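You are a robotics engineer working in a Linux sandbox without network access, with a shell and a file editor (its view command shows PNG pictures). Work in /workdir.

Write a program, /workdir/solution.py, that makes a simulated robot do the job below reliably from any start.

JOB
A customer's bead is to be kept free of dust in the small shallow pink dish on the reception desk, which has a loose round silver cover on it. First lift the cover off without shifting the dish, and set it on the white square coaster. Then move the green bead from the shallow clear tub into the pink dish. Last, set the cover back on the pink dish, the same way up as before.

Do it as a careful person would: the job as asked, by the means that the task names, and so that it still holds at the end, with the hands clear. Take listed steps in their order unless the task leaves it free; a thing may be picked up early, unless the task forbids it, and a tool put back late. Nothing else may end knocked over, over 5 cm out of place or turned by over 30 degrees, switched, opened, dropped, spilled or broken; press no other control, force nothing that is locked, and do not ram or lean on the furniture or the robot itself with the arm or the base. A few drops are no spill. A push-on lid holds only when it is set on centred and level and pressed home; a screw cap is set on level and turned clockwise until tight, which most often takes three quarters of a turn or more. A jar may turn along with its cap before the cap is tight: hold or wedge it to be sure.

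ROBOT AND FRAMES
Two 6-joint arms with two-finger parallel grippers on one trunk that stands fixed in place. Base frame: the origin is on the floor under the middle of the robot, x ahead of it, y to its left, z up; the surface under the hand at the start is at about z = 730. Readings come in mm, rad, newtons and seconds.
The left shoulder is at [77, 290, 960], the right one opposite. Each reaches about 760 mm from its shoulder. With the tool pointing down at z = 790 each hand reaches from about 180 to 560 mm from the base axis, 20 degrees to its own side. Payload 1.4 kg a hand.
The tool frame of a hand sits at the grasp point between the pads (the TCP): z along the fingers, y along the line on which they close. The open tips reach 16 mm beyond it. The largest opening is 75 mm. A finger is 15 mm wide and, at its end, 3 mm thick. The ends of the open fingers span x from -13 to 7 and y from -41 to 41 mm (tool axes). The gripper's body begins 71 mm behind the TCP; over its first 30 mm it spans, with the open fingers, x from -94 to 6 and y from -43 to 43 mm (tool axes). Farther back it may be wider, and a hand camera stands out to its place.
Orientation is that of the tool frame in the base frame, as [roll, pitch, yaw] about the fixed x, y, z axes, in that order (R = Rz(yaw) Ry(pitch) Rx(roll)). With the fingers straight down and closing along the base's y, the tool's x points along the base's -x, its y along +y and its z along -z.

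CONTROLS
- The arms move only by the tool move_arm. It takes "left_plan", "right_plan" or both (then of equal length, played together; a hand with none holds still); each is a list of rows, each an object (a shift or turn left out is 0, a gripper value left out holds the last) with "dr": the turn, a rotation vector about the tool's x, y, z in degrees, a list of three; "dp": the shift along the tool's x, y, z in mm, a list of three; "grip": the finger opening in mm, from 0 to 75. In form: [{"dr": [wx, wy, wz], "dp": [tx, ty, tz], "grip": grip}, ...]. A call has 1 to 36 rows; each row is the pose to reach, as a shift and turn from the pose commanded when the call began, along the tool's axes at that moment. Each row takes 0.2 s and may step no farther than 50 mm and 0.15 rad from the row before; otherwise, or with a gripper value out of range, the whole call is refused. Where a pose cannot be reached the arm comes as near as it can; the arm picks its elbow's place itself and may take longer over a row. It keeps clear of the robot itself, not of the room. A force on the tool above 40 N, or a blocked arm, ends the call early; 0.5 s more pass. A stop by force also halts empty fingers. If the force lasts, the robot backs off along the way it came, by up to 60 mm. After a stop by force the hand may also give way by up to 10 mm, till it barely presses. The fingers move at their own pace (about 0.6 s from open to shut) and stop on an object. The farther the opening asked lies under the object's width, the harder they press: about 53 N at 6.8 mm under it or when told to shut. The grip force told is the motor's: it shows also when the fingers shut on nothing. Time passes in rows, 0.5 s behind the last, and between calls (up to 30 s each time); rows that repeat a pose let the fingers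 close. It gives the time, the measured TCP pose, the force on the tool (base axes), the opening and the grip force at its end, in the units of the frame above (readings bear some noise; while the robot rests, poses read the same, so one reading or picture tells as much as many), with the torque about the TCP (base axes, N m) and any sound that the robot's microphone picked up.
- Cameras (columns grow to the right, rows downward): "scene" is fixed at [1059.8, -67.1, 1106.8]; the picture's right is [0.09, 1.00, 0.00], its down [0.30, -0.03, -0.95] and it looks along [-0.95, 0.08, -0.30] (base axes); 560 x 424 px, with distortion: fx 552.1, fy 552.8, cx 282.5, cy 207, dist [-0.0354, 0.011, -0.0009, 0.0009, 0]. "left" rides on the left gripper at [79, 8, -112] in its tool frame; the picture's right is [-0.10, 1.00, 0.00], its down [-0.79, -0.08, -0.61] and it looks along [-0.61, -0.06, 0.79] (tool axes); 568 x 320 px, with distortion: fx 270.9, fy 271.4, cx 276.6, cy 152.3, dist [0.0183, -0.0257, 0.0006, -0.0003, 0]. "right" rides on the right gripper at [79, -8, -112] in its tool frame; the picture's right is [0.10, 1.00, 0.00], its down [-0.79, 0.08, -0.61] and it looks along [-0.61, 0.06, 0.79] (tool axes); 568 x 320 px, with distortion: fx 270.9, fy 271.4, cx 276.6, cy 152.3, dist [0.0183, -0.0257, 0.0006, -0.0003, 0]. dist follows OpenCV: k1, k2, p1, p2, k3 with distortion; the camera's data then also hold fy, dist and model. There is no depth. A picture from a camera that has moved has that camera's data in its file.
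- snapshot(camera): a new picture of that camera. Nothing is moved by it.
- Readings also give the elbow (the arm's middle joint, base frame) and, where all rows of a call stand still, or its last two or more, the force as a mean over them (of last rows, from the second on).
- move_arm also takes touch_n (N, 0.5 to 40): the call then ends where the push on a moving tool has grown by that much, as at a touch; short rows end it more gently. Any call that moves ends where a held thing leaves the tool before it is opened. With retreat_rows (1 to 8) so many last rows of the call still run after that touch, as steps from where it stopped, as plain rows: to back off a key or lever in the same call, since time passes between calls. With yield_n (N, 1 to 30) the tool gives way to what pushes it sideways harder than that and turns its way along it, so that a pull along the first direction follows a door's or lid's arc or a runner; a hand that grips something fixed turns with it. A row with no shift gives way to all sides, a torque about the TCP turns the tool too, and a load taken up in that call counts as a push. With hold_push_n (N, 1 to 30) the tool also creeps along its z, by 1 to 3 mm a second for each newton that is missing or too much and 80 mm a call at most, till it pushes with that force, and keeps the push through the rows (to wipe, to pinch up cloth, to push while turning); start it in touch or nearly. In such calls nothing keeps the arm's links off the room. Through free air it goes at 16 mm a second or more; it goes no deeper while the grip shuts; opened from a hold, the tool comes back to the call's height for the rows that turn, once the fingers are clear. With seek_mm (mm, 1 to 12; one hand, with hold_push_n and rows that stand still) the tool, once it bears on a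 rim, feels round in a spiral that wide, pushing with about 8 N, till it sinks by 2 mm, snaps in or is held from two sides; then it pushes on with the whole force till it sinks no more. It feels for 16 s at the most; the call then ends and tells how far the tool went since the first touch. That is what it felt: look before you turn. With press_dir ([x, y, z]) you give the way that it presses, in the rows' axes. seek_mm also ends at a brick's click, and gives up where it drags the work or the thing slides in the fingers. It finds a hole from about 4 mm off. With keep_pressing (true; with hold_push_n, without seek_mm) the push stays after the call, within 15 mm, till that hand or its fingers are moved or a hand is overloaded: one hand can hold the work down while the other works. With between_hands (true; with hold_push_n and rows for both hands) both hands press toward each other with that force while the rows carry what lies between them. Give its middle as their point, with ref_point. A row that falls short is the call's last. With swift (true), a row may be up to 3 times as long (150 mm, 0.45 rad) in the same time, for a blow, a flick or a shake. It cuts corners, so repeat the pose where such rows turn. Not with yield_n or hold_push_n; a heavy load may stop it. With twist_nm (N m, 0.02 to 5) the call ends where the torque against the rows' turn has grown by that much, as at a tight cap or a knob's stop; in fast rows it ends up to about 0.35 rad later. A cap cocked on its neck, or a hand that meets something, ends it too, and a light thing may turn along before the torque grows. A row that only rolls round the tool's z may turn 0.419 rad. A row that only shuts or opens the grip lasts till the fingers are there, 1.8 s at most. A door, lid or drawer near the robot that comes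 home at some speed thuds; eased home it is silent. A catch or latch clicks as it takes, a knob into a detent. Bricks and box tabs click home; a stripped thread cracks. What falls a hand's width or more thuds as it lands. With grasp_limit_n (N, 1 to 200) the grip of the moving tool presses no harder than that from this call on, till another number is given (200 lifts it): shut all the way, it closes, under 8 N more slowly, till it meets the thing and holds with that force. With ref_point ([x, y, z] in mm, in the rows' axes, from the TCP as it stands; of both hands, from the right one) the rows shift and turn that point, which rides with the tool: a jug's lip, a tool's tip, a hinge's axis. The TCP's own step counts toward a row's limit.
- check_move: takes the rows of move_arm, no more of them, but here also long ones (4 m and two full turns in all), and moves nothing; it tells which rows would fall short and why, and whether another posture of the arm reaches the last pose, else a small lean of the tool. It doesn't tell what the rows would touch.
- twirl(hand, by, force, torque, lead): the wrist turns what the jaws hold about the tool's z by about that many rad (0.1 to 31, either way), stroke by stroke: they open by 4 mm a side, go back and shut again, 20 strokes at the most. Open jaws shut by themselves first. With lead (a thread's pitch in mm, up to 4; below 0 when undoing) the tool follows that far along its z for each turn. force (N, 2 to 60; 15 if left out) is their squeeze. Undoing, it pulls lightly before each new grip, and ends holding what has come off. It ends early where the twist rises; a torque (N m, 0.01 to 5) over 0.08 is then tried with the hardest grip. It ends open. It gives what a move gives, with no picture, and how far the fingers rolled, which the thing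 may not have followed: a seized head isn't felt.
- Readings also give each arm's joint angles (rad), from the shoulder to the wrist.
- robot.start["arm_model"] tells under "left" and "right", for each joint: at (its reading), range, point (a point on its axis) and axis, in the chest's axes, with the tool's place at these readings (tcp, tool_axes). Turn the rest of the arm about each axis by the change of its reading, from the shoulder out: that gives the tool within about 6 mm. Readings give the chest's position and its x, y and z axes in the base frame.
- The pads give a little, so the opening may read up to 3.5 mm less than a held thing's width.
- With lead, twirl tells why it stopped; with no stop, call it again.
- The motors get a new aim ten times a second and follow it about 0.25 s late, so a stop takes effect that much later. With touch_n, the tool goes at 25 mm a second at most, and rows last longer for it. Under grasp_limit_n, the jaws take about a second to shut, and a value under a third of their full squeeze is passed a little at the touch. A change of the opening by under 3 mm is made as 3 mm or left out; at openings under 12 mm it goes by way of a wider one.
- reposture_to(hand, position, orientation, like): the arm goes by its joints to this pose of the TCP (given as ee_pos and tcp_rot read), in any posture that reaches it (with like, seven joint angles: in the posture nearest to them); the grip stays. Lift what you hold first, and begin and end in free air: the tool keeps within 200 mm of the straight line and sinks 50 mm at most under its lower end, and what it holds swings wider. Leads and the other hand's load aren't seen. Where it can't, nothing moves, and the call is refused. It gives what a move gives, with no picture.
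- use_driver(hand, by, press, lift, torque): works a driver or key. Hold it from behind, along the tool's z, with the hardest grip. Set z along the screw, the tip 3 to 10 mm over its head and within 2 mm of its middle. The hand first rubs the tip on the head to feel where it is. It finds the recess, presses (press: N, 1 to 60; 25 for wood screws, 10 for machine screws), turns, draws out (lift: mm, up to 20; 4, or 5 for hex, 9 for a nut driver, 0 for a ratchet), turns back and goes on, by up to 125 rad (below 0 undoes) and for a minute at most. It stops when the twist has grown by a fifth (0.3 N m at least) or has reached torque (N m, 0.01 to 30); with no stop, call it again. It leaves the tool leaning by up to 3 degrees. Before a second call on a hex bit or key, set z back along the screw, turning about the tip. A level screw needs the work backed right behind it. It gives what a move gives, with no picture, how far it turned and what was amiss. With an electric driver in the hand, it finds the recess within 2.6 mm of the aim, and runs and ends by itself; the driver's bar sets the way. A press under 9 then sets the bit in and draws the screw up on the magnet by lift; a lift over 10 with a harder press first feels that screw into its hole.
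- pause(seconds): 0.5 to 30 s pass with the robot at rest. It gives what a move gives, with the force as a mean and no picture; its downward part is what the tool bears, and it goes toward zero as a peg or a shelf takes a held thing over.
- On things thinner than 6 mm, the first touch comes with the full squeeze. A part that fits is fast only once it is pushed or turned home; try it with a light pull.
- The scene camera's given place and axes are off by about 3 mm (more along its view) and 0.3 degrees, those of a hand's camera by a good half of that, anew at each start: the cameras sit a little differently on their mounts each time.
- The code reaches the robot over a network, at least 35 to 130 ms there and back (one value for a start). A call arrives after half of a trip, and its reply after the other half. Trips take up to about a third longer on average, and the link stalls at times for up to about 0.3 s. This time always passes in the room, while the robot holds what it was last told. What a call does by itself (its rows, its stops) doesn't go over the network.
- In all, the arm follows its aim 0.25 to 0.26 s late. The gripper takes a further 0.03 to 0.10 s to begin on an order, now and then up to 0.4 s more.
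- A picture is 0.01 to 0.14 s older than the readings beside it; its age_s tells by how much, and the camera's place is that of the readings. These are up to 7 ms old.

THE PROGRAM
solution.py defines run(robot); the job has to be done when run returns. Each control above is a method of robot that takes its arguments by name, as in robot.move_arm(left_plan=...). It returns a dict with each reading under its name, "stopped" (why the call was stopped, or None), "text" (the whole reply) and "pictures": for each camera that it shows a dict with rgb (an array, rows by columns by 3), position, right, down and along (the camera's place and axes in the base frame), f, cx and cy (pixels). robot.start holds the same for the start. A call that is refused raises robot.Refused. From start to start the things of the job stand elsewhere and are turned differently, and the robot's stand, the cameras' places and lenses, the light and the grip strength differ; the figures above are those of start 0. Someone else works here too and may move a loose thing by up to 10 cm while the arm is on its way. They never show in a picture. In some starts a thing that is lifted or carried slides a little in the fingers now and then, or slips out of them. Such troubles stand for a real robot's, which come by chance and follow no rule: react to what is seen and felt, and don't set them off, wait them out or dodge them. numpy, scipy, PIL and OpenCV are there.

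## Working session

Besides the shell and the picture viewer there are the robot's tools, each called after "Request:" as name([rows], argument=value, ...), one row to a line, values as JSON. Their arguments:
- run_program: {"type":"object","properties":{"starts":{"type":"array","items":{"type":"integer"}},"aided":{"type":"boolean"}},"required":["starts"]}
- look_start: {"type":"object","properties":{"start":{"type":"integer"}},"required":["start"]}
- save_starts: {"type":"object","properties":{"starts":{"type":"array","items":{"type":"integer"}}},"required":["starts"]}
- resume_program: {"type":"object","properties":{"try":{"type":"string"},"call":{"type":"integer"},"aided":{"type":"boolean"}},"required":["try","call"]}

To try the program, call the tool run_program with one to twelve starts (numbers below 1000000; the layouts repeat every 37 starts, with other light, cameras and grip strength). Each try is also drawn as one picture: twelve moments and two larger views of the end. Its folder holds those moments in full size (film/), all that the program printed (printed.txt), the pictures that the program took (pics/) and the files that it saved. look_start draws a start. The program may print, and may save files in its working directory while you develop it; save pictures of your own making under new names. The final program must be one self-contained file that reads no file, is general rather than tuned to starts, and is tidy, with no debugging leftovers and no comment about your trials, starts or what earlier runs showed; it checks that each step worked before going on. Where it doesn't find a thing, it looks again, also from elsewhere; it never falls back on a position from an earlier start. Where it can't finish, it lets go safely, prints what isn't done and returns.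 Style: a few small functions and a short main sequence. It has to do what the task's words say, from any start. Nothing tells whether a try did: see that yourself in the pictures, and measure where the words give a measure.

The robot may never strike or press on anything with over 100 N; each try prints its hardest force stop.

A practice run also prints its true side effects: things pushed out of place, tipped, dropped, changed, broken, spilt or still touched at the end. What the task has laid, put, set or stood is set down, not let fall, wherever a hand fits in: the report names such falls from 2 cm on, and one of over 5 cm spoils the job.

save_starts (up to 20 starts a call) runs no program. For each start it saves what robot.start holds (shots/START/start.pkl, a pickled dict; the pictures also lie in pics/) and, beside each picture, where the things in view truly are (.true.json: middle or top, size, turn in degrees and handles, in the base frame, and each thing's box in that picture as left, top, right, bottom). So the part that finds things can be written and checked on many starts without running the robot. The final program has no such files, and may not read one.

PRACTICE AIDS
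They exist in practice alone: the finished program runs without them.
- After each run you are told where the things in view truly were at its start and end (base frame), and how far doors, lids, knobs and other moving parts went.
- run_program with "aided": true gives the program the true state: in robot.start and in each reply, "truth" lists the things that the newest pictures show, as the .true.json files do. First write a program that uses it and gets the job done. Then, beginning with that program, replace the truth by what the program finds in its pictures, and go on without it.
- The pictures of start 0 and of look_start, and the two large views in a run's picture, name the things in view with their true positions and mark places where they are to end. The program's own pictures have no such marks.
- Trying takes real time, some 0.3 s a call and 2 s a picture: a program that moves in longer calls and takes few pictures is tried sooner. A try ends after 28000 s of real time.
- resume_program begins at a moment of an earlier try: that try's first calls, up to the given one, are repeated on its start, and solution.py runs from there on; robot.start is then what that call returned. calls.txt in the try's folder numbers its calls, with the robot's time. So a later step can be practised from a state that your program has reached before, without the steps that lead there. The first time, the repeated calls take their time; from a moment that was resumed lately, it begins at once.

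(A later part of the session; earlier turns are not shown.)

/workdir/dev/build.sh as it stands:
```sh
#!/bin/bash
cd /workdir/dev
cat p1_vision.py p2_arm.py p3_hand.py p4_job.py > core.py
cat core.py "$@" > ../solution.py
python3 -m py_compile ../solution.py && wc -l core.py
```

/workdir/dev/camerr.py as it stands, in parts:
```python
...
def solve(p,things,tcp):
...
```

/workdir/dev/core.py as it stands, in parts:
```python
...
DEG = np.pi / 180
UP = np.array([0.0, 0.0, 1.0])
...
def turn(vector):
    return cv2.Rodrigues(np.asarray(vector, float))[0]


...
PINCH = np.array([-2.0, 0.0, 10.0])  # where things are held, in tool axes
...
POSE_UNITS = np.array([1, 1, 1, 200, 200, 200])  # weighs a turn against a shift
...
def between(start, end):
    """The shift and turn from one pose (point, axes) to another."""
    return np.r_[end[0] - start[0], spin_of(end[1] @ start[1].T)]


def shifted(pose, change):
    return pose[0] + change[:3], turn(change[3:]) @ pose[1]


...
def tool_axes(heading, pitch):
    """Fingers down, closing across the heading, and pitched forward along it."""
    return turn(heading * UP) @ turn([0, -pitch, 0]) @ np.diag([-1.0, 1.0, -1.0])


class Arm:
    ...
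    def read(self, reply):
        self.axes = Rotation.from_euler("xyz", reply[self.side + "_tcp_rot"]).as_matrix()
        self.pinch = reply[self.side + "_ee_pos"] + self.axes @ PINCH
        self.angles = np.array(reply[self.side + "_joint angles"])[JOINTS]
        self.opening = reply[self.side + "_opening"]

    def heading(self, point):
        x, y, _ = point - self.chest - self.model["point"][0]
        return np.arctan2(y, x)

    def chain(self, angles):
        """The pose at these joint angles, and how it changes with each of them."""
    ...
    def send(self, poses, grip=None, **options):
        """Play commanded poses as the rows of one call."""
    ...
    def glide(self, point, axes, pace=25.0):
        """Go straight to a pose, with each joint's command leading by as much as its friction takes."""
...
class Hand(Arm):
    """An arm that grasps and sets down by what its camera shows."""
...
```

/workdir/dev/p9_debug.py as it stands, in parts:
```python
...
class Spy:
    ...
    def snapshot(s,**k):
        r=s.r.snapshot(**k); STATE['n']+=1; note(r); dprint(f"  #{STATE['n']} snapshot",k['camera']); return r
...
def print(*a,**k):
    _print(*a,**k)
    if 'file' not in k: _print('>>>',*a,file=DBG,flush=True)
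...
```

```bash
cd /workdir/dev; cat > t11.py <<'E'
import pickle,glob,sys,numpy as np
from core import *
np.set_printoptions(precision=1,suppress=True,linewidth=240,formatter={'float':'{:5.1f}'.format})
for f in sorted(sum([glob.glob(f'../runs/{p}*/moves.pkl') for p in sys.argv[1:]],[])):
    M=pickle.load(open(f,'rb'))
    for a,b in zip(M,M[1:]):
        if a['side']!=b['side'] or b['n']>110 or b['n']<56: continue
        d=between(a['after'],b['before']); da=between(a['aim1'],b['aim0'])
        print(a['n'],b['n'],a['caller'][:6],'dpose',d[:3],d[3:]*1e3,'daim %.1f'%np.linalg.norm(da*POSE_UNITS),'lead1',a['lead1']*1e3,'lead0',b['lead0']*1e3, 'dq',(b['q0']-a['q1'])*1e3)
E
python3 t11.py 009_start9; python3 - <<'E'
import json
print(open('/workdir/runs/010_start200/pics/012_left.json').read()[:1500])
E
```

```text
57 59 look_a dpose [  0.8   0.8   0.2] [  0.5   0.0   0.5] daim 0.0 lead1 [  6.0   1.6   8.8  -6.4  -6.0  -8.4] lead0 [  5.7  -3.5  18.9 -11.2  -5.5  -8.4] dq [  0.0   0.0   0.0   0.0   0.0   0.0]
59 62 look_a dpose [  0.0  -0.3   0.0] [  0.0   0.0   0.0] daim 0.0 lead1 [ -1.3  -6.9 -12.2   6.6  -5.0  -4.4] lead0 [ -0.7  -6.6 -12.7   6.9  -4.8  -3.8] dq [ -2.0   0.0   0.0   0.0   0.0   0.0]
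62 63 settle dpose [  0.0   0.0   0.0] [  0.0   0.0   0.0] daim 0.0 lead1 [  2.6  20.7 -18.1   4.0   8.6   6.6] lead0 [  2.6  20.7 -18.1   4.0   8.6   6.6] dq [  0.0   0.0   0.0   0.0   0.0   0.0]
63 64 settle dpose [  0.0   0.0   0.0] [  0.0   0.0   0.0] daim 0.0 lead1 [ -2.3  17.2  -4.7   0.4   9.2   5.8] lead0 [ -2.3  17.2  -4.7   0.4   9.2   5.8] dq [  0.0   0.0   0.0   0.0   0.0   0.0]
64 66 settle dpose [  0.7   0.1   0.0] [  1.3  -0.0   0.6] daim 0.0 lead1 [ -3.4  13.6  -6.4   3.7  -7.6   3.5] lead0 [ -2.8  11.0  -1.3   1.6  -5.9   4.1] dq [  0.0   0.0   0.0   0.0   0.0   0.0]
66 67 settle dpose [  0.0   0.0   0.0] [  0.0   0.0   0.0] daim 0.0 lead1 [ -1.6   9.5  -4.0   2.9   4.8   4.4] lead0 [ -1.6   9.5  -4.0   2.9   4.8   4.4] dq [  0.0   0.0   0.0   0.0   0.0   0.0]
67 69 settle dpose [  0.6   0.2  -0.0] [  0.5  -0.0   0.8] daim 0.0 lead1 [ -2.7 -25.3  20.4 -16.1  -9.0  -5.3] lead0 [ -2.5 -27.9  25.4 -18.2  -8.2  -4.5] dq [  0.0   0.0   0.0   0.0   0.0   0.0]
69 70 settle dpose [  0.0   0.0   0.0] [  0.0   0.0   0.0] daim 0.0 lead1 [ -3.9  10.7   6.8  -8.6  -3.5   1.4] lead0 [ -3.9  10.7   6.8  -8.6  -3.5   1.4] dq [  0.0   0.0   0.0   0.0   0.0   0.0]
70 71 settle dpose [  0.0   0.0   0.0] [  0.0   0.0   0.0] daim 0.0 lead1 [ -2.8 -18.4  -2.5  -4.7   6.5  -9.8] lead0 [ -2.8 -18.4  -2.5  -4.7   6.5  -9.8] dq [  0.0   0.0   0.0   0.0   0.0   0.0]
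71 72 settle dpose [  0.0   0.0   0.0] [  0.0   0.0   0.0] daim 0.0 lead1 [ -2.9 -13.8  -3.9  -4.2  -1.9  -4.4] lead0 [ -2.9 -13.8  -3.9  -4.2  -1.9  -4.4] dq [  0.0   0.0   0.0   0.0   0.0   0.0]
72 73 settle dpose [  0.0   0.0   0.0] [  0.0   0.0   0.0] daim 0.0 lead1 [ -2.1  11.2  -5.5   3.8   7.1   3.6] lead0 [ -2.1  11.2  -5.5   3.8   7.1   3.6] dq [  0.0   0.0   0.0   0.0   0.0   0.0]
73 75 settle dpose [  0.8   0.3   0.1] [ -0.7   0.5  -0.6] daim 0.0 lead1 [ -1.0 -16.1  -6.2   1.3   4.7   3.0] lead0 [ -1.6 -20.1   2.4  -3.9   3.8   2.2] dq [  0.0   0.0   0.0   0.0   0.0   0.0]
75 76 settle dpose [  0.0   0.0   0.0] [  0.0   0.0   0.0] daim 0.0 lead1 [ -0.8 -15.9  -5.2  -3.8  -1.4   1.4] lead0 [ -0.8 -15.9  -5.2  -3.8  -1.4   1.4] dq [  0.0   0.0   0.0   0.0   0.0   0.0]
76 77 settle dpose [  0.0   0.0   0.0] [  0.0   0.0   0.0] daim 0.0 lead1 [ -1.4 -15.6  -4.8 -10.3   0.2   2.7] lead0 [ -1.4 -15.6  -4.8 -10.3   0.2   2.7] dq [  0.0   0.0   0.0   0.0   0.0   0.0]
77 78 settle dpose [  0.0   0.0   0.0] [  0.0   0.0   0.0] daim 0.0 lead1 [  0.1  13.0  -0.2  -6.5   8.0   1.6] lead0 [  0.1  13.0  -0.2  -6.5   8.0   1.6] dq [  0.0   0.0   0.0   0.0   0.0   0.0]
78 79 settle dpose [  0.0   0.0   0.0] [  0.0   0.0   0.0] daim 0.0 lead1 [  1.3  12.1   2.8  -0.6   4.0  -1.6] lead0 [  1.3  12.1   2.8  -0.6   4.0  -1.6] dq [  0.0   0.0   0.0   0.0   0.0   0.0]
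79 82 settle dpose [  0.3  -0.5   0.0] [-10.0  -1.5  -2.5] daim 0.0 lead1 [  1.2  12.3   2.0  -0.9  11.0  -1.6] lead0 [ -1.3  10.5   5.4  -3.5  -0.2  -2.2] dq [  2.0   0.0   1.0  -2.0  10.0   0.0]
82 83 rise dpose [  0.0   0.0   0.0] [  0.0   0.0   0.0] daim 0.0 lead1 [  1.2 -14.5 -10.4   0.9   1.6  -0.2] lead0 [  1.2 -14.5 -10.4   0.9   1.6  -0.2] dq [  0.0   0.0   0.0   0.0   0.0   0.0]
83 85 settle dpose [  0.8   0.9   0.2] [ -0.6  -0.1  -0.8] daim 0.0 lead1 [  4.3  15.4 -14.2   4.0  -3.8  -7.0] lead0 [  3.4   8.0   1.4  -4.4  -5.0  -8.2] dq [  0.0   0.0   0.0   0.0   0.0   0.0]
85 86 settle dpose [  0.0   0.0   0.0] [  0.0   0.0   0.0] daim 0.0 lead1 [ -2.7  14.3   4.2  -3.6  -6.6  -5.0] lead0 [ -2.7  14.3   4.2  -3.6  -6.6  -5.0] dq [  0.0   0.0   0.0   0.0   0.0   0.0]
86 88 settle dpose [  0.9   0.6  -0.1] [  0.7   1.2   0.0] daim 0.0 lead1 [ -2.9  14.0   2.9   2.4  -8.7  -4.3] lead0 [ -2.7   6.9  17.0  -5.2  -7.5  -4.5] dq [  0.0   0.0   0.0   0.0   0.0   0.0]
88 89 settle dpose [  0.0   0.0   0.0] [  0.0   0.0   0.0] daim 0.0 lead1 [ -2.5 -18.9  13.9  -0.7  -1.2   0.8] lead0 [ -2.5 -18.9  13.9  -0.7  -1.2   0.8] dq [  0.0   0.0   0.0   0.0   0.0   0.0]
89 90 settle dpose [  0.0   0.0   0.0] [  0.0   0.0   0.0] daim 0.0 lead1 [ -2.3 -15.9  -0.2  -2.2   6.2   7.0] lead0 [ -2.3 -15.9  -0.2  -2.2   6.2   7.0] dq [  0.0   0.0   0.0   0.0   0.0   0.0]
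90 91 settle dpose [  0.0   0.0   0.0] [  0.0   0.0   0.0] daim 0.0 lead1 [ -2.3  12.8  -1.2   5.4   7.3   7.5] lead0 [ -2.3  12.8  -1.2   5.4   7.3   7.5] dq [  0.0   0.0   0.0   0.0   0.0   0.0]
91 92 settle dpose [  0.0   0.0   0.0] [  0.0   0.0   0.0] daim 0.0 lead1 [ -2.4 -17.3  -2.2  -2.3   4.6   1.6] lead0 [ -2.4 -17.3  -2.2  -2.3   4.6   1.6] dq [  0.0   0.0   0.0   0.0   0.0   0.0]
92 94 settle dpose [  1.1   0.9   0.0] [  0.4   1.8   0.9] daim 0.0 lead1 [ -2.3 -17.1   1.7  -7.2   3.4   1.7] lead0 [ -2.2 -26.3  20.6 -18.1   5.0   2.1] dq [  0.0   0.0   0.0   0.0   0.0   0.0]
94 95 settle dpose [  0.0   0.0   0.0] [  0.0   0.0   0.0] daim 0.0 lead1 [ -1.3 -15.7   0.9   0.4   5.1   2.7] lead0 [ -1.3 -15.7   0.9   0.4   5.1   2.7] dq [  0.0   0.0   0.0   0.0   0.0   0.0]
95 96 settle dpose [  0.0   0.0   0.0] [  0.0   0.0   0.0] daim 0.0 lead1 [ -1.5 -16.5   4.3  -6.8  -4.7  -2.2] lead0 [ -1.5 -16.5   4.3  -6.8  -4.7  -2.2] dq [  0.0   0.0   0.0   0.0   0.0   0.0]
96 98 settle dpose [  0.8   0.8  -0.1] [  0.1   1.1  -0.1] daim 0.0 lead1 [ -2.2 -17.4   4.6  -5.9  -6.3  -2.8] lead0 [ -2.6 -24.3  18.2 -13.5  -5.9  -3.6] dq [  0.0   0.0   0.0   0.0   0.0   0.0]
98 100 settle dpose [  1.1   1.1   0.2] [  0.0  -0.2   0.4] daim 0.0 lead1 [ -1.4 -25.5  21.7 -15.7  -2.0   3.3] lead0 [ -2.1 -32.6  36.5 -23.3  -2.2   3.0] dq [  0.0   0.0   0.0   0.0   0.0   0.0]
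100 101 settle dpose [  0.0   0.0   0.0] [  0.0   0.0   0.0] daim 0.0 lead1 [ -0.8 -16.9   6.2   0.8   6.1   4.0] lead0 [ -0.8 -16.9   6.2   0.8   6.1   4.0] dq [  0.0   0.0   0.0   0.0   0.0   0.0]
101 102 settle dpose [  0.0   0.0   0.0] [  0.0   0.0   0.0] daim 0.0 lead1 [ -1.8 -14.1   9.1  -8.5   3.2   0.0] lead0 [ -1.8 -14.1   9.1  -8.5   3.2   0.0] dq [  0.0   0.0   0.0   0.0   0.0   0.0]
102 103 settle dpose [  0.0   0.0   0.0] [  0.0   0.0   0.0] daim 0.0 lead1 [ -2.1  11.2 -11.5   7.6  -4.7  -4.9] lead0 [ -2.1  11.2 -11.5   7.6  -4.7  -4.9] dq [  0.0   0.0   0.0   0.0   0.0   0.0]
103 104 settle dpose [  0.0   0.0   0.0] [  0.0   0.0   0.0] daim 0.0 lead1 [ -1.8 -18.1   3.7  -6.3  -3.2  -1.3] lead0 [ -1.8 -18.1   3.7  -6.3  -3.2  -1.3] dq [  0.0   0.0   0.0   0.0   0.0   0.0]
104 107 settle dpose [ -0.1  -0.1   0.0] [  0.0   0.0   0.0] daim 0.0 lead1 [ -1.6 -15.2   8.3  -8.7   3.1   5.9] lead0 [ -1.5 -14.5   6.9  -8.0   3.2   6.0] dq [  0.0   0.0   0.0   0.0   0.0   0.0]
107 108 rise dpose [  0.0   0.0   0.0] [  0.0   0.0   0.0] daim 0.0 lead1 [ -2.4 -24.6   6.3  -4.9   2.7   5.2] lead0 [ -2.4 -24.6   6.3  -4.9   2.7   5.2] dq [  0.0   0.0   0.0   0.0   0.0   0.0]
108 109 settle dpose [  0.0   0.0   0.0] [  0.0   0.0   0.0] daim 0.0 lead1 [ -1.7  12.9  -0.1   1.8   2.1   6.5] lead0 [ -1.7  12.9  -0.1   1.8   2.1   6.5] dq [  0.0   0.0   0.0   0.0   0.0   0.0]
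109 110 settle dpose [  0.0   0.0   0.0] [  0.0   0.0   0.0] daim 0.0 lead1 [ -2.4  12.1   1.0  -0.1  -6.9   4.8] lead0 [ -2.4  12.1   1.0  -0.1  -6.9   4.8] dq [  0.0   0.0   0.0   0.0   0.0   0.0]
{"position": [372.4, 69.0, 893.7], "right": [0.6879, 0.7257, 0.0134], "down": [0.4378, -0.4295, 0.7899], "along": [0.5789, -0.5375, -0.6131], "f": 270.9, "cx": 276.6, "cy": 152.3, "fy": 271.4, "dist": [0.0183, -0.0257, 0.0006, -0.0003, 0], "model": "radial", "age_s": 0.117}
```

```bash
cd /workdir/dev; cat > t12.py <<'E'
import pickle,glob,sys,numpy as np
from core import *
np.set_printoptions(precision=2,suppress=True,linewidth=240,formatter={'float':'{:6.2f}'.format})
class R: pass
for st in (9,27):
    r=R(); r.start=pickle.load(open(f'../shots/{st}/start.pkl','rb'))
    H={s:Hand(r,s) for s in('left','right')}
    for s,h in H.items():
        e=between(h.chain(h.angles)[0],h.pose); print(s,'camera',h.camera[0]+PINCH,'e',e[:3],e[3:]*1e3)
    M=pickle.load(open(f'../runs/009_start{st}/moves.pkl','rb'))
    for m in M[:48]:
        h=H[m['side']]; e=between(h.chain(m['q1'])[0],m['after']); e0=between(h.chain(m['q0'])[0],m['before'])
        print(m['n'],m['side'][0],m['after'][0].round(),'e before',e0[:3],'e after',e[:3],e[3:]*1e3)
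print(r.start['arm_model']['left']); print(r.start.keys())
E
python3 t12.py
```

```text
left camera [ 79.42   7.22 -113.90] e [  0.01  -0.06   0.09] [ -0.48   0.98  -0.61]
right camera [ 79.87  -6.72 -113.54] e [ -0.01   0.09  -0.02] [  0.30   0.16   0.63]
1 l [290.00 251.00 930.00] e before [  0.01  -0.06   0.09] e after [  0.03   0.05  -0.14] [  0.71  -0.53  -0.19]
2 r [291.00 -249.00 932.00] e before [ -0.01   0.09  -0.02] e after [ -0.17   0.03   0.10] [  0.12  -0.29   0.71]
5 l [531.00 146.00 828.00] e before [  0.03   0.05  -0.14] e after [  0.27   0.27  -0.04] [ -0.08  -0.37  -0.69]
7 l [510.00  14.00 832.00] e before [  0.71   0.31   0.45] e after [  0.44  -0.23   0.27] [ -0.81  -2.30  -0.33]
10 l [550.00 -19.00 796.00] e before [ -0.04   0.16  -0.38] e after [  0.05  -0.25   0.07] [ -1.22  -0.05  -0.82]
11 l [552.00 -19.00 797.00] e before [  0.05  -0.25   0.07] e after [  0.37  -0.09   0.08] [ -0.75  -0.21   0.15]
13 l [549.00 -17.00 803.00] e before [  1.07  -0.36   0.78] e after [ -0.05   0.04  -0.21] [  0.30   1.53   0.16]
14 l [552.00 -16.00 808.00] e before [ -0.05   0.04  -0.21] e after [  0.26  -0.28   0.15] [ -0.02  -0.63  -0.31]
15 l [553.00 -18.00 809.00] e before [  0.26  -0.28   0.15] e after [  0.28  -0.16   0.13] [  0.02  -1.79   2.45]
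17 l [552.00 -16.00 781.00] e before [  0.93  -0.35   0.93] e after [ -0.41  -0.44  -0.20] [  0.35   0.38  -0.09]
18 l [553.00 -16.00 783.00] e before [ -0.41  -0.44  -0.20] e after [  0.23  -0.15  -0.05] [  0.53  -0.91   0.44]
19 l [552.00 -17.00 783.00] e before [  0.23  -0.15  -0.05] e after [  0.34   0.39  -0.08] [  0.48   0.42   1.51]
21 l [550.00 -17.00 782.00] e before [  0.93   0.07   0.51] e after [  0.03  -0.12  -0.08] [ -0.05  -0.43   0.51]
22 l [550.00 -17.00 783.00] e before [  0.03  -0.12  -0.08] e after [ -0.38  -0.20  -0.30] [ -0.77   0.95  -0.60]
23 l [551.00 -18.00 784.00] e before [ -0.38  -0.20  -0.30] e after [ -0.06   0.19  -0.52] [  2.48   0.15  -0.24]
25 l [550.00 -18.00 784.00] e before [  0.95  -0.29   0.27] e after [ -0.11   0.07  -0.43] [  1.41   2.05   1.91]
26 l [550.00 -18.00 784.00] e before [ -0.11   0.07  -0.43] e after [ -0.21  -0.20  -0.21] [ -0.36   0.80  -0.63]
27 l [550.00 -19.00 785.00] e before [ -0.21  -0.20  -0.21] e after [  0.24   0.22  -0.12] [  1.06  -0.11   0.45]
30 l [548.00 -18.00 794.00] e before [ -0.09  -0.38  -0.09] e after [ -0.10  -0.02  -0.18] [ -0.42   2.16   0.45]
31 l [568.00 128.00 805.00] e before [ -0.10  -0.02  -0.18] e after [ -0.11  -0.20   0.11] [  0.94  -0.87   0.22]
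32 l [565.00 127.00 780.00] e before [ -0.11  -0.20   0.11] e after [  0.00  -0.20  -0.16] [  0.86   0.91  -0.37]
33 l [566.00 126.00 780.00] e before [  0.00  -0.20  -0.16] e after [ -0.01  -0.04   0.38] [ -0.97   0.46   1.57]
35 l [566.00 130.00 786.00] e before [  1.22   0.31   0.91] e after [  0.28  -0.07   0.28] [ -0.59  -0.50  -0.07]
36 l [570.00 130.00 788.00] e before [  0.28  -0.07   0.28] e after [ -0.20  -0.17  -0.22] [  0.05  -0.43  -1.48]
38 l [569.00 131.00 771.00] e before [  0.99  -0.35   0.65] e after [  0.43  -0.55   0.63] [ -0.87  -1.26  -1.24]
39 l [568.00 132.00 768.00] e before [  0.43  -0.55   0.63] e after [  0.29  -0.41   0.02] [ -0.28   0.64   0.76]
40 l [568.00 131.00 768.00] e before [  0.29  -0.41   0.02] e after [  0.46  -0.81   0.55] [ -0.69  -2.43  -0.09]
41 l [572.00 129.00 771.00] e before [  0.46  -0.81   0.55] e after [  0.47  -0.42   0.25] [ -1.13  -2.23  -0.25]
42 l [570.00 130.00 771.00] e before [  0.47  -0.42   0.25] e after [  0.07   0.29  -0.12] [  1.05  -0.83   1.83]
44 l [568.00 130.00 769.00] e before [  1.10   0.30   0.72] e after [  0.14   0.14   0.14] [ -0.07  -0.51   0.91]
45 l [567.00 128.00 771.00] e before [  0.14   0.14   0.14] e after [  0.17  -0.64   0.35] [ -0.06  -0.52  -1.09]
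46 l [568.00 129.00 770.00] e before [  0.17  -0.64   0.35] e after [  0.28  -0.08   0.09] [ -0.48  -0.50  -0.07]
48 l [567.00 128.00 766.00] e before [  1.23  -0.12   0.88] e after [ -0.03  -0.10   0.15] [  0.63   0.19   1.46]
50 l [568.00 128.00 788.00] e before [  0.01  -0.15  -0.26] e after [  0.52   0.18   0.20] [  0.49  -1.01   0.64]
51 l [522.00 143.00 835.00] e before [  0.52   0.18   0.20] e after [ -0.12  -0.54   0.09] [  0.39   0.52  -1.53]
54 l [291.00 248.00 934.00] e before [  0.60  -0.47   0.55] e after [  0.07  -0.08   0.03] [  0.63  -0.52   1.25]
57 r [498.00 -34.00 826.00] e before [ -0.17   0.03   0.10] e after [ -0.32  -0.02  -0.59] [ -1.72   2.10   0.51]
59 r [539.00 -194.00 818.00] e before [  0.48   0.79  -0.40] e after [  0.13  -0.38   0.22] [  0.23  -0.27  -1.56]
62 r [591.00 -179.00 788.00] e before [ -0.08   0.28   0.22] e after [  0.35  -0.18   0.85] [ -0.07  -1.85   0.56]
63 r [592.00 -182.00 785.00] e before [  0.35  -0.18   0.85] e after [  0.26  -0.07   0.16] [  0.67   0.94   0.54]
64 r [589.00 -182.00 782.00] e before [  0.26  -0.07   0.16] e after [  0.16   0.02   0.36] [ -1.80  -0.10   0.36]
66 r [587.00 -185.00 780.00] e before [  0.81   0.11   0.39] e after [ -0.05  -0.84  -0.19] [ -0.89   0.53  -0.18]
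67 r [588.00 -184.00 782.00] e before [ -0.05  -0.84  -0.19] e after [  0.13  -0.69  -0.05] [ -0.79   0.10  -1.11]
69 r [583.00 -183.00 739.00] e before [  0.72  -0.52  -0.08] e after [ -0.67   0.07  -0.35] [  1.62   2.40  -0.28]
70 r [587.00 -184.00 746.00] e before [ -0.67   0.07  -0.35] e after [  0.58  -0.11   0.28] [  0.67  -1.19   0.40]
71 r [589.00 -183.00 748.00] e before [  0.58  -0.11   0.28] e after [  0.58  -0.34   0.67] [ -0.34  -1.85  -0.85]
72 r [585.00 -185.00 742.00] e before [  0.58  -0.34   0.67] e after [  0.39  -0.23  -0.20] [ -0.30  -1.56  -0.23]
73 r [587.00 -185.00 746.00] e before [  0.39  -0.23  -0.20] e after [  0.17  -0.02  -0.23] [  1.43  -0.56   0.88]
left camera [ 79.13   8.21 -113.49] e [  0.00   0.15  -0.07] [  1.04   1.47  -0.53]
right camera [ 78.16  -7.33 -112.84] e [  0.45  -0.20   0.21] [  0.68  -1.91   0.36]
1 l [291.00 250.00 932.00] e before [  0.00   0.15  -0.07] e after [ -0.02   0.00  -0.03] [ -0.33   0.73   0.28]
2 r [290.00 -249.00 933.00] e before [  0.45  -0.20   0.21] e after [ -0.18   0.22  -0.07] [ -0.27   1.47   0.62]
5 r [508.00 -42.00 827.00] e before [ -0.18   0.22  -0.07] e after [ -0.08   0.49   0.17] [ -0.04   0.54  -0.49]
7 r [405.00 -87.00 829.00] e before [  0.37   0.19   0.04] e after [ -0.06   0.64  -0.03] [  0.18   0.70   1.05]
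10 r [448.00 -52.00 794.00] e before [  0.30   1.03   0.04] e after [ -0.32  -0.07  -0.27] [ -0.49   1.52   2.32]
11 r [453.00 -46.00 801.00] e before [ -0.32  -0.07  -0.27] e after [  0.36   0.09   0.18] [ -0.17   0.43   0.03]
12 r [452.00 -48.00 799.00] e before [  0.36   0.09   0.18] e after [ -0.12  -0.29  -0.01] [ -0.70   1.28   0.03]
13 r [449.00 -51.00 798.00] e before [ -0.12  -0.29  -0.01] e after [  0.21   0.53   0.50] [  2.28  -0.39   2.46]
14 r [449.00 -50.00 798.00] e before [  0.21   0.53   0.50] e after [  0.06   0.22   0.39] [  0.85  -1.29  -1.74]
16 r [451.00 -51.00 799.00] e before [  0.75  -0.07   0.17] e after [  0.00   0.03   0.32] [ -0.48  -0.90   0.77]
18 r [452.00 -55.00 779.00] e before [  0.79  -0.05  -0.01] e after [ -0.04   0.55   0.47] [ -0.08  -0.55  -0.39]
19 r [452.00 -53.00 778.00] e before [ -0.04   0.55   0.47] e after [  0.04  -0.25   0.10] [ -0.61   0.35  -1.39]
22 r [449.00 -54.00 797.00] e before [ -0.18   0.02   0.19] e after [  0.01   0.10   0.10] [ -0.11  -0.36  -0.85]
23 r [552.00  -8.00 799.00] e before [  0.01   0.10   0.10] e after [  0.21   0.60   0.42] [ -0.41  -1.10   1.26]
24 r [551.00  -5.00 781.00] e before [  0.21   0.60   0.42] e after [ -0.17   0.23  -0.02] [  0.71   0.90   0.50]
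26 r [550.00 -10.00 775.00] e before [  0.08  -0.20  -0.42] e after [  0.09  -0.31   0.26] [  0.52  -0.16  -0.68]
27 r [554.00 -10.00 783.00] e before [  0.09  -0.31   0.26] e after [  0.17   0.63   0.02] [  0.60  -1.38   1.44]
29 r [555.00 -10.00 765.00] e before [  0.63   0.31  -0.20] e after [  0.33   0.66   0.61] [ -0.12  -1.73   0.73]
30 r [555.00 -11.00 765.00] e before [  0.33   0.66   0.61] e after [ -0.07   0.78   0.41] [  0.28  -1.46   1.85]
32 r [555.00 -12.00 760.00] e before [  0.63   0.62  -0.03] e after [  0.60  -0.14   0.16] [  0.84  -2.24  -0.39]
34 r [556.00 -12.00 788.00] e before [  0.28  -0.38  -0.01] e after [ -0.16   0.72   0.06] [ -0.02  -0.38  -0.86]
35 r [514.00 -36.00 834.00] e before [ -0.16   0.72   0.06] e after [  0.14  -0.25   0.24] [  0.08  -0.54   0.47]
38 r [291.00 -249.00 934.00] e before [  0.18  -0.57  -0.38] e after [ -0.23   0.31   0.09] [  0.05   0.53   2.78]
41 r [398.00 -89.00 832.00] e before [ -0.23   0.31   0.09] e after [  0.25   0.10  -0.11] [  0.62  -0.20  -0.43]
43 r [443.00 -241.00 830.00] e before [  0.59  -0.30  -0.29] e after [  0.03   0.25   0.20] [  0.14   0.49   1.35]
46 r [490.00 -228.00 788.00] e before [  0.14   0.16   0.20] e after [  0.53   0.51   0.39] [  0.74  -0.83   1.62]
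48 r [490.00 -228.00 751.00] e before [  0.77   0.50   0.32] e after [ -0.23  -0.23   0.18] [ -0.77   0.75   0.55]
50 r [489.00 -227.00 748.00] e before [  0.30  -0.32  -0.04] e after [  0.27   0.23   0.05] [ -0.77   0.75   0.55]
51 r [490.00 -226.00 746.00] e before [  0.27   0.23   0.05] e after [ -0.37   0.32   0.16] [  0.49   0.24   0.22]
52 r [491.00 -228.00 748.00] e before [ -0.37   0.32   0.16] e after [  0.22   0.36   0.28] [ -0.35   0.18   0.88]
53 r [491.00 -227.00 750.00] e before [  0.22   0.36   0.28] e after [  0.42   0.15   0.22] [ -0.64  -1.44  -0.78]
54 r [491.00 -227.00 750.00] e before [  0.42   0.15   0.22] e after [  0.52   0.05   0.42] [ -0.64  -1.44  -0.78]
56 r [491.00 -228.00 750.00] e before [  0.64  -0.03   0.45] e after [  0.29   0.29   0.26] [ -0.42   0.02  -0.56]
57 r [491.00 -229.00 750.00] e before [  0.29   0.29   0.26] e after [  0.16   0.31   0.58] [  1.29  -1.42  -1.10]
60 r [492.00 -230.00 787.00] e before [  0.46   0.19   0.58] e after [  0.41  -0.05   0.58] [ -0.32  -1.97  -0.78]
61 r [452.00 -50.00 791.00] e before [  0.41  -0.05   0.58] e after [ -0.00   0.11   0.23] [ -0.63  -0.99   0.97]
63 r [449.00 -54.00 788.00] e before [  0.47  -0.07  -0.18] e after [  0.31   0.55   0.49] [  0.14  -0.49   0.30]
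65 r [448.00 -55.00 753.00] e before [  0.48   0.19   0.16] e after [  0.60   0.22   0.47] [ -0.37  -0.71   0.87]
66 r [450.00 -55.00 756.00] e before [  0.60   0.22   0.47] e after [  0.24  -0.48   0.28] [ -1.11  -0.02  -1.36]
68 r [449.00 -55.00 757.00] e before [  0.59  -0.71  -0.06] e after [  0.14  -0.17  -0.04] [  1.26   1.50  -0.35]
69 r [449.00 -55.00 757.00] e before [  0.14  -0.17  -0.04] e after [ -0.37   0.04  -0.04] [ -1.41   2.18   0.98]
70 r [447.00 -56.00 757.00] e before [ -0.37   0.04  -0.04] e after [  0.28  -0.58   0.11] [ -0.41   0.44  -1.02]
72 r [446.00 -57.00 753.00] e before [  0.66  -0.52  -0.13] e after [  0.14  -0.51  -0.11] [ -0.41   0.43  -1.02]
74 r [447.00 -57.00 787.00] e before [ -0.06  -0.41  -0.21] e after [  0.55   0.50   0.50] [  1.43  -1.95   0.03]
75 r [410.00 -79.00 832.00] e before [  0.55   0.50   0.50] e after [  0.29  -0.10   0.27] [  0.08  -0.53   0.31]
78 r [292.00 -250.00 933.00] e before [  0.27  -0.31  -0.03] e after [  0.29   0.29   0.40] [  0.04   0.51  -0.50]
81 r [401.00 -88.00 829.00] e before [  0.29   0.29   0.40] e after [  0.34  -0.24  -0.46] [  0.12   1.84  -0.00]
83 r [511.00 -45.00 831.00] e before [  0.65  -0.42  -0.52] e after [  0.21   0.20   0.53] [  0.47  -0.32   0.51]
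{'at': [0.58748, 0.35448, 0.0, 1.54619, 1.23482, 1.56224, 0.58434], 'range': [[-2.58309, 3.01942], [-1.53589, 2.05949], [0.0, 0.0], [0.03491, 3.05433], [-1.53589, 1.53589], [0.03491, 3.10669], [-2.05949, 2.05949]], 'point': [[60.0, 300.0, -40.9], [76.6, 288.9, 0.0], [76.6, 288.9, 0.0], [152.9, 238.1, 247.6], [362.0, 98.8, 225.0], [395.3, 76.7, 151.2], [362.4, 98.2, 115.7]], 'axis': [[0.0, 0.0, -1.0], [0.5543, 0.8323, 0.0], [0.0, 0.0, 0.0], [0.5543, 0.8323, 0.0], [0.5543, 0.8323, 0.0], [0.8323, -0.5543, 0.0061], [-0.0003, 0.0106, 0.9999]], 'slides': [False, False, False, False, False, False, False], 'tcp': [318.4, 97.0, -15.3], 'tool_axes': [[-1.0, 0.0032, -0.0004], [0.0032, 0.9999, -0.0106], [0.0003, -0.0106, -0.9999]]}
dict_keys(['stopped', 'text', 't', 'left_ee_pos', 'left_tcp_rot', 'left_wrist_force', 'left_torque', 'left_opening', 'left_grasp_force', 'left_joint angles', 'left_elbow', 'right_ee_pos', 'right_tcp_rot', 'right_wrist_force', 'right_torque', 'right_opening', 'right_grasp_force', 'right_joint angles', 'right_elbow', 'chest position', 'chest axes', 'pictures', 'arm_model'])
```

```bash
cd /workdir/dev; cat > t13.py <<'E'
import pickle,glob,sys,numpy as np
from core import *
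np.set_printoptions(precision=1,suppress=True,linewidth=240,formatter={'float':'{:5.1f}'.format})
import matplotlib; matplotlib.use('Agg'); import matplotlib.pyplot as plt
class R: pass
def ik(h,pose,q):
    for _ in range(10):
        p,J=h.chain(q); q=q+np.linalg.solve(J,between(p,pose))
    return q
fig,ax=plt.subplots(5,6,figsize=(20,13))
for row,st in enumerate((9,27,12,13,18)):
    r=R(); r.start=pickle.load(open(f'../shots/{st}/start.pkl','rb'))
    H={s:Hand(r,s) for s in('left','right')}
    M=pickle.load(open(f'../runs/009_start{st}/moves.pkl','rb'))
    for s,c in (('left','r'),('right','b')):
        X=[];Y=[]
        for m in M:
            if m['side']!=s: continue
            qc=ik(H[s],m['aim1'],m['q1']); X.append(m['q1']-m['q0']); Y.append(qc-m['q1'])
        X=np.array(X).reshape(-1,6)*1e3;Y=np.array(Y).reshape(-1,6)*1e3
        for j in range(6):
            ax[row,j].plot(np.arcsinh(X[:,j]/3),Y[:,j],c+'.'); ax[row,j].grid(True); ax[row,j].set_title(f'{st} j{j}')
plt.tight_layout(); plt.savefig('z.png',dpi=70)
E
python3 t13.py
```

```text
Traceback (most recent call last):
  File "/workdir/dev/t13.py", line 4, in <module>
    import matplotlib; matplotlib.use('Agg'); import matplotlib.pyplot as plt
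    ^^^^^^^^^^^^^^^^^
ModuleNotFoundError: No module named 'matplotlib'
```

```bash
cd /workdir/dev; cat > plot.py <<'E'
import cv2,numpy as np
def panel(series,title,xl,yl,size=(260,200),grid=(2,10)):
    im=np.full((size[1],size[0],3),255,np.uint8)
    P=lambda x,y:(int((x-xl[0])/(xl[1]-xl[0])*size[0]),int((yl[1]-y)/(yl[1]-yl[0])*size[1]))
    for x in np.arange(np.ceil(xl[0]/grid[0])*grid[0],xl[1],grid[0]): cv2.line(im,P(x,yl[0]),P(x,yl[1]),(150,)*3 if abs(x)<1e-9 else (225,)*3)
    for y in np.arange(np.ceil(yl[0]/grid[1])*grid[1],yl[1],grid[1]): cv2.line(im,P(xl[0],y),P(xl[1],y),(150,)*3 if abs(y)<1e-9 else (225,)*3)
    for (X,Y),c in zip(series,[(0,0,255),(255,0,0),(0,150,0),(0,150,200)]):
        for x,y in zip(X,Y): cv2.circle(im,P(x,y),2,c,-1)
    cv2.putText(im,title,(3,13),0,0.45,(0,0,0)); cv2.rectangle(im,(0,0),(size[0]-1,size[1]-1),(0,0,0))
    return im
def sheet(ims,cols,path='/workdir/dev/z.png'):
    while len(ims)%cols: ims.append(np.full_like(ims[0],255))
    cv2.imwrite(path,np.vstack([np.hstack(ims[i:i+cols]) for i in range(0,len(ims),cols)]))
E
cat > t13.py <<'E'
import pickle,glob,sys,numpy as np
from core import *
from plot import *
class R: pass
def ik(h,pose,q):
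    for _ in range(10):
        p,J=h.chain(q); q=q+np.linalg.solve(J,between(p,pose))
    return q
ims=[]
for row,st in enumerate((9,27,12,13,18)):
    r=R(); r.start=pickle.load(open(f'../shots/{st}/start.pkl','rb'))
    H={s:Hand(r,s) for s in('left','right')}
    M=pickle.load(open(f'../runs/009_start{st}/moves.pkl','rb'))
    D={}
    for s in H:
        X=[];Y=[]
        for m in M:
            if m['side']!=s: continue
            qc=ik(H[s],m['aim1'],m['q1']); X.append(m['q1']-m['q0']); Y.append(qc-m['q1'])
        D[s]=np.array(X).reshape(-1,6)*1e3,np.array(Y).reshape(-1,6)*1e3
    for j in range(6): ims.append(panel([(np.arcsinh(X[:,j]/3),Y[:,j]) for X,Y in D.values()],f'{st} j{j}',(-7,7),(-30,30)))
sheet(ims,6)
E
python3 t13.py
```

```text
(no output)
```

View /workdir/dev/z.png

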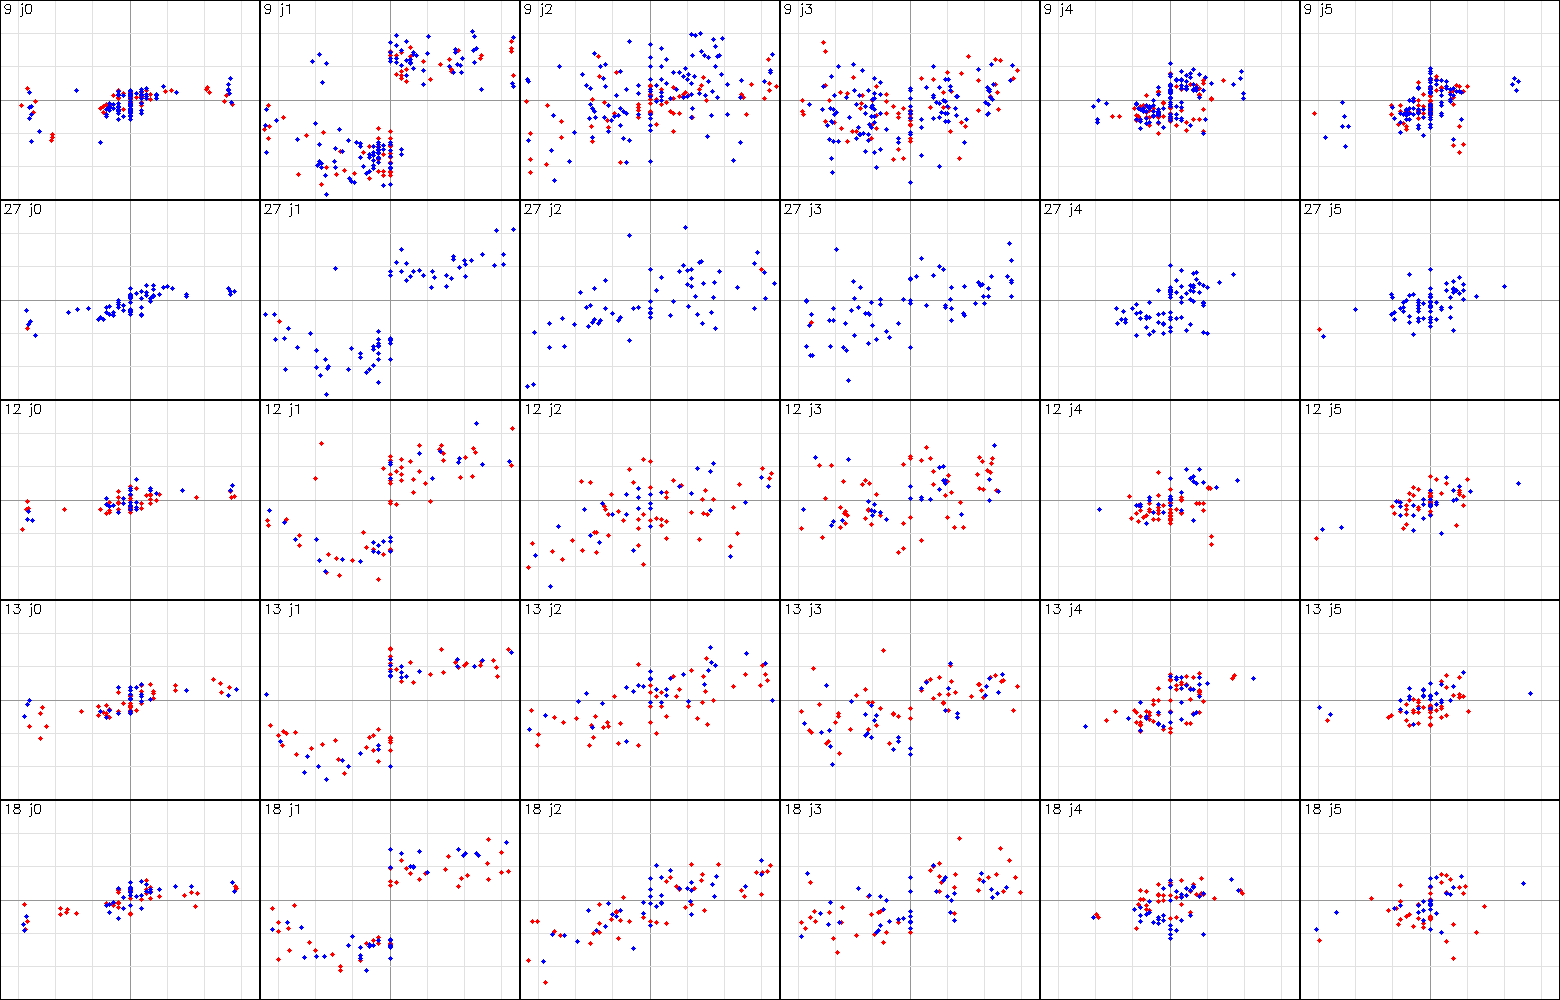

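```bash
cd /workdir/dev; cat > t14.py <<'E'
import pickle,glob,sys,numpy as np
from core import *
np.set_printoptions(precision=0,suppress=True,linewidth=240,formatter={'float':'{:6.0f}'.format})
class R: pass
def ik(h,pose,q):
    for _ in range(10):
        p,J=h.chain(q); q=q+np.linalg.solve(J,between(p,pose))
    return q
st=9
r=R(); r.start=pickle.load(open(f'../shots/{st}/start.pkl','rb'))
H={s:Hand(r,s) for s in('left','right')}
M=pickle.load(open(f'../runs/009_start{st}/moves.pkl','rb'))
for m in M:
    if m['side']!='right' or m['n']>135: continue
    qc=ik(H['right'],m['aim1'],m['q1']); q0=ik(H['right'],m['aim0'],m['q0'])
    print(m['n'],m['caller'][:6].ljust(6),'dcmd',(qc-q0)*1e3,'dq',(m['q1']-m['q0'])*1e3,'lead',(qc-m['q1'])*1e3)
E
python3 t14.py; cat x_motion.py
```

```text
2 park   dcmd [  -206   -669    739   -345     -1   -421] dq [  -196   -663    733   -344      9   -410] lead [   -10     -6      5     -1    -10    -11]
57 look_a dcmd [   346   1149  -1095    -81      5      0] dq [   330   1139  -1096    -79      1     -2] lead [     6      4      6     -4     -6     -9]
59 look_a dcmd [  -337    -96    173    -92     -2      0] dq [  -328    -85    192   -103     -3     -5] lead [    -2     -7    -13      7     -5     -4]
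62 settle dcmd [    20    171   -121   -158     85    183] dq [    18    145   -115   -155     71    174] lead [     2     19    -18      4      9      6]
63 settle dcmd [   -10     12     -5      7      3     -0] dq [    -5     12    -14      7      4      0] lead [    -3     19     -9      4      8      5]
64 settle dcmd [    -0      0      0     12    -21     -0] dq [     0      5      0     10     -7      2] lead [    -3     14     -9      6     -6      3]
66 settle dcmd [    -0      0     -0     10     25      0] dq [     0      5     -6     13     14      0] lead [    -3     10     -3      3      5      3]
67 settle dcmd [    -1    -44     37    -34    -20    -19] dq [     0    -10     14    -16     -7    -10] lead [    -4    -25     20    -16     -8     -5]
69 settle dcmd [    -0     92     58   -118     -2     16] dq [     0     56     70   -126     -5      8] lead [    -4     11      8     -8     -5      2]
70 settle dcmd [    -1    -32    -30     21     14    -14] dq [    -2     -4    -17     18      3     -1] lead [    -3    -17     -5     -5      6    -11]
71 settle dcmd [    -0      0     -0     -7    -16      0] dq [     0     -3      0     -7     -9     -6] lead [    -3    -14     -6     -4     -1     -4]
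72 settle dcmd [     1     29     14     -1     16     12] dq [     0      3     14     -7      7      4] lead [    -2     12     -5      2      8      3]
73 settle dcmd [     1    -29    -13      8      1     -1] dq [     0     -2    -12     10      6      0] lead [    -2    -15     -6     -0      3      2]
75 settle dcmd [    -0      0     -0     -3    -13      0] dq [     0      0     -2      0     -9      0] lead [    -2    -15     -4     -3     -1      2]
76 settle dcmd [     0      0     -0     -7      1     -0] dq [     0      0      0      0      0      0] lead [    -2    -15     -4    -10      0      2]
77 settle dcmd [     1     35     -5     -5     10     -1] dq [     0      6     -5    -10      3      2] lead [    -1     13     -4     -5      7     -1]
78 settle dcmd [     6     -0      7     11      2     -1] dq [     3      1      0      7      6      0] lead [     2     12      3     -1      4     -2]
79 settle dcmd [    -0      0      0     -1      7      0] dq [     0      0      0      0      0      0] lead [     2     12      3     -2     11     -2]
82 rise   dcmd [    -0    -94    -46    109     -0     -0] dq [    -2    -68    -33    106      0      0] lead [     2    -13    -11      3      1     -2]
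83 settle dcmd [   307    183   -304    135    -80   -176] dq [   304    154   -300    133    -73   -170] lead [     5     15    -15      5     -6     -8]
85 settle dcmd [   -10     50     74   -115     -3     -3] dq [    -3     51     58   -108     -2     -5] lead [    -3     14      1     -3     -7     -6]
86 settle dcmd [     0      0     -0      9     -5     -0] dq [     0      0      1      3     -5     -2] lead [    -3     14     -0      4     -7     -4]
88 settle dcmd [    -4    -63     69    -31      1      0] dq [    -4    -30     56    -26     -4     -3] lead [    -3    -19     13     -1     -2     -1]
89 settle dcmd [     1     -2    -28      8     13      9] dq [     2     -7    -10      5      4      3] lead [    -3    -14     -5      1      7      5]
90 settle dcmd [     0     33     18     -5      1      2] dq [     0      5     15    -10      2      0] lead [    -3     14     -3      7      6      8]
91 settle dcmd [     0    -31    -13      8      1      1] dq [     0      0    -14     17      1      6] lead [    -3    -17     -2     -2      6      2]
92 settle dcmd [     0      0     -0     -4     -1      0] dq [     0      0     -5      2      0      0] lead [    -3    -17      3     -8      5      2]
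94 settle dcmd [    -0      0     -0     27      3      0] dq [    -2     -2      2     18      2      0] lead [    -1    -15      1      1      6      2]
95 settle dcmd [    -0     -8     18    -29    -14    -16] dq [     0     -3     10    -18     -3    -11] lead [    -1    -20      9    -10     -5     -2]
96 settle dcmd [    -0      0     -0     -7     -1      0] dq [     0     -2      6    -10      0      2] lead [    -1    -17      3     -7     -6     -4]
98 settle dcmd [    -1    -19     33    -15     -0     11] dq [     0    -12     17     -7     -4      3] lead [    -2    -25     19    -15     -2      4]
100 settle dcmd [    -0      0     -1     35     12     -0] dq [     0     -7     14     19      5      0] lead [    -2    -17      5      1      5      4]
101 settle dcmd [     1      0    -10    -32     -1     -0] dq [     2     -2    -16    -21      0      4] lead [    -3    -15     11    -10      4     -0]
102 settle dcmd [    -1     30     11      0    -10     -9] dq [    -2      4     33    -19      0     -5] lead [    -2     11    -11      9     -6     -5]
103 settle dcmd [    -0    -32    -22     16     -1      0] dq [     0     -2    -36     31     -5     -4] lead [    -2    -19      3     -6     -2     -0]
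104 settle dcmd [     0      0     16    -14     10      8] dq [     0     -3     12    -12      5      2] lead [    -2    -16      8     -8      3      6]
107 rise   dcmd [     0    -55    -50    103      0     -0] dq [     0    -48    -47     99      0      0] lead [    -2    -23      4     -4      3      6]
108 settle dcmd [  -297    -63    190    -81     77    180] dq [  -297    -97    194    -87     79    180] lead [    -2     12      1      1      1      6]
109 settle dcmd [     0     -0      0     -1    -16     -0] dq [     0      0      0      0     -9      1] lead [    -2     12      1      1     -6      5]
110 settle dcmd [     9     66     40   -106     18     -0] dq [     6     69     35    -99      9      4] lead [     1      8      6     -7      3      0]
111 settle dcmd [    -7    -35      8     -6      0    -10] dq [    -4     -1     -4      7      0     -4] lead [    -2    -26     18    -20      3     -6]
112 settle dcmd [    -0      0     -0     -4    -13      0] dq [     0      0      2    -14     -7     -3] lead [    -2    -25     15    -10     -3     -3]
113 settle dcmd [     0     -0     -0     14     -1     -0] dq [     2     -4      7      8      2      2] lead [    -4    -21      8     -4     -5     -5]
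114 settle dcmd [     0      0     -0     -9     12     -0] dq [    -2     -3      3    -10      3     -2] lead [    -2    -18      5     -3      4     -3]
115 touch_ dcmd [     1     36      7    -14      0      1] dq [     0      1     11    -12      0      0] lead [    -1     16      1     -5      4     -2]
117 rise   dcmd [     0   -101    -35     99     -0     -0] dq [     0    -66    -36    102      0      0] lead [    -1    -19     -1     -1      2     -2]
118 park   dcmd [   -22  -1190   1002    352    -98   -170] dq [   -26  -1201    993    345    -94   -171] lead [     3     -8      8      6     -2     -1]
126 look_a dcmd [   342   1156  -1073   -103      6      3] dq [   346   1130  -1053    -94     10      8] lead [    -1     19    -12     -3     -6     -6]
129 look_a dcmd [  -332    -73    134    -64     -6     -0] dq [  -328    -68    138    -70     -1     -1] lead [    -6     14    -18     10     -8     -5]
132 settle dcmd [    11    145    -84   -186     76    157] dq [     6    137    -86   -171     67    145] lead [     2     15    -10     -3      7      7]
133 settle dcmd [    -0      0      0     10     -0      0] dq [     0      4     -7     11      3      3] lead [     2     11     -3     -4      3      4]
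135 settle dcmd [    -1    -43     40    -18     -1     -8] dq [     0    -23     42    -23      0      0] lead [     1     -9     -5      1      2     -4]

import pickle
np.set_printoptions(precision=1, suppress=True, linewidth=200)
def run(robot):
    global SETTLE_ROWS
    rng=np.random.default_rng(0)
    L=Arm(robot,'left'); R=Arm(robot,'right'); log=[]
    R.glide(np.array([290.,-230,900]),tool_axes(15*DEG,10*DEG))
    c=np.array([480.,-10,820]); A=tool_axes(-36*DEG,22*DEG)
    L.glide(c,A); print('long',L.pinch-c)
    for SETTLE_ROWS in (0,3):
        D=[]
        for i in range(8):
            L.glide(c+rng.uniform(-5,5,3),A,5); p=L.pinch; L.read(robot.pause(seconds=1.5)); D.append(np.linalg.norm(L.pinch-p))
        print('drift',SETTLE_ROWS,np.array(D))
    for mode,pace in (('A',5),('A',1),('B',1)):
        E=[]
        for i in range(12):
            p=c+rng.uniform(-5,5,3); e=[]
            for k in range(5):
                d=L.pinch-p
                if k==0 or flat(d)>.7 or abs(d[2])>1.5:
                    q0,t0=L.angles,L.trailing(); want=np.linalg.solve(L.jacobian(q0),between(L.pose,(p,A)))
                    if mode=='B' and flat(d)<3 and abs(d[2])<1.5: L.nudge(p)
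                    else: L.glide(p,A,pace); log.append((pace,want,L.angles-q0,t0,L.trailing()))
                e.append((flat(L.pinch-p),abs(L.pinch-p)[2]))
            E.append(e)
        E=np.array(E); print(mode,pace,'flat mean',E[:,:,0].mean(0),'max',E[:,:,0].max(0),'z',E[:,:,1].mean(0),E[:,:,1].max(0))
    for st in (3,7,21):
      for s in (-1,1):
        p=L.pinch.copy(); e=[]
        for k in range(21//st):
            p=p+s*st*UP; L.glide(p,A,2); e.append(L.pinch-p)
        e=np.array(e); print('step',s*st,'radial',e@[.81,-.59,0],'z',e[:,2])
    print(L.lag*1000)
    pickle.dump(log,open('log.pkl','wb'))
```

```bash
cd /workdir/dev; cat > x_ik.py <<'E'

import pickle
np.set_printoptions(precision=1, suppress=True, linewidth=200)
def run(robot):
    log=[]
    class Spy:
        start=robot.start; Refused=robot.Refused
        def move_arm(s,**k):
            r=robot.move_arm(**k); s.last=r; return r
    spy=Spy()
    h=Hand(spy,'right')
    def rec(tag):
        r=spy.last
        log.append(dict(tag=tag,aim=h.aim,pose=h.pose,q=h.angles,F=np.array(r['right_wrist_force']),T=np.array(r['right_torque']),t=r['t']))
    c=np.array([560.,-100,830]); hd=h.heading(c); A=tool_axes(hd,27*DEG); out=turn(hd*UP)[:,0]
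    h.glide(c,A); rec('go')
    print(spy.last.keys(), spy.last['pictures'].keys()); print(spy.last['text'])
    s=robot.snapshot(camera='right'); print(s.keys()); print(s['text'])
    def step(d,rows,tag,wiggle=0):
        p=(h.aim[0]+d,h.aim[1])
        h.send([shifted(p,np.r_[0,0,0,wiggle*(-1)**i*p[1][:,2]]) for i in range(rows-1)]+[p]); rec(tag)
    for i in range(3): step(0*out,3,'hold')
    for sgn,n in((-1,14),(1,20)):
        for i in range(n): step(sgn*0.4*out,3,'A%+d'%sgn)
    for sgn in(-1,1):
        step(sgn*5*out,3,'B%+d'%sgn)
        for i in range(4): step(0*out,3,'hold')
    for sgn in(-1,1):
        step(sgn*5*out,14,'C%+d'%sgn)
        for i in range(2): step(0*out,3,'hold')
    for sgn in(-1,1):
        step(sgn*5*out,14,'D%+d'%sgn,0.006)
        for i in range(2): step(0*out,3,'hold')
    for sgn,n in((-1,14),(1,22)):
        for i in range(n): step(sgn*1.5*UP,3,'Z%+d'%sgn)
    pickle.dump((log,robot.start['arm_model']),open('x.pkl','wb'))
E
./build.sh x_ik.py
```

```text
741 core.py
```

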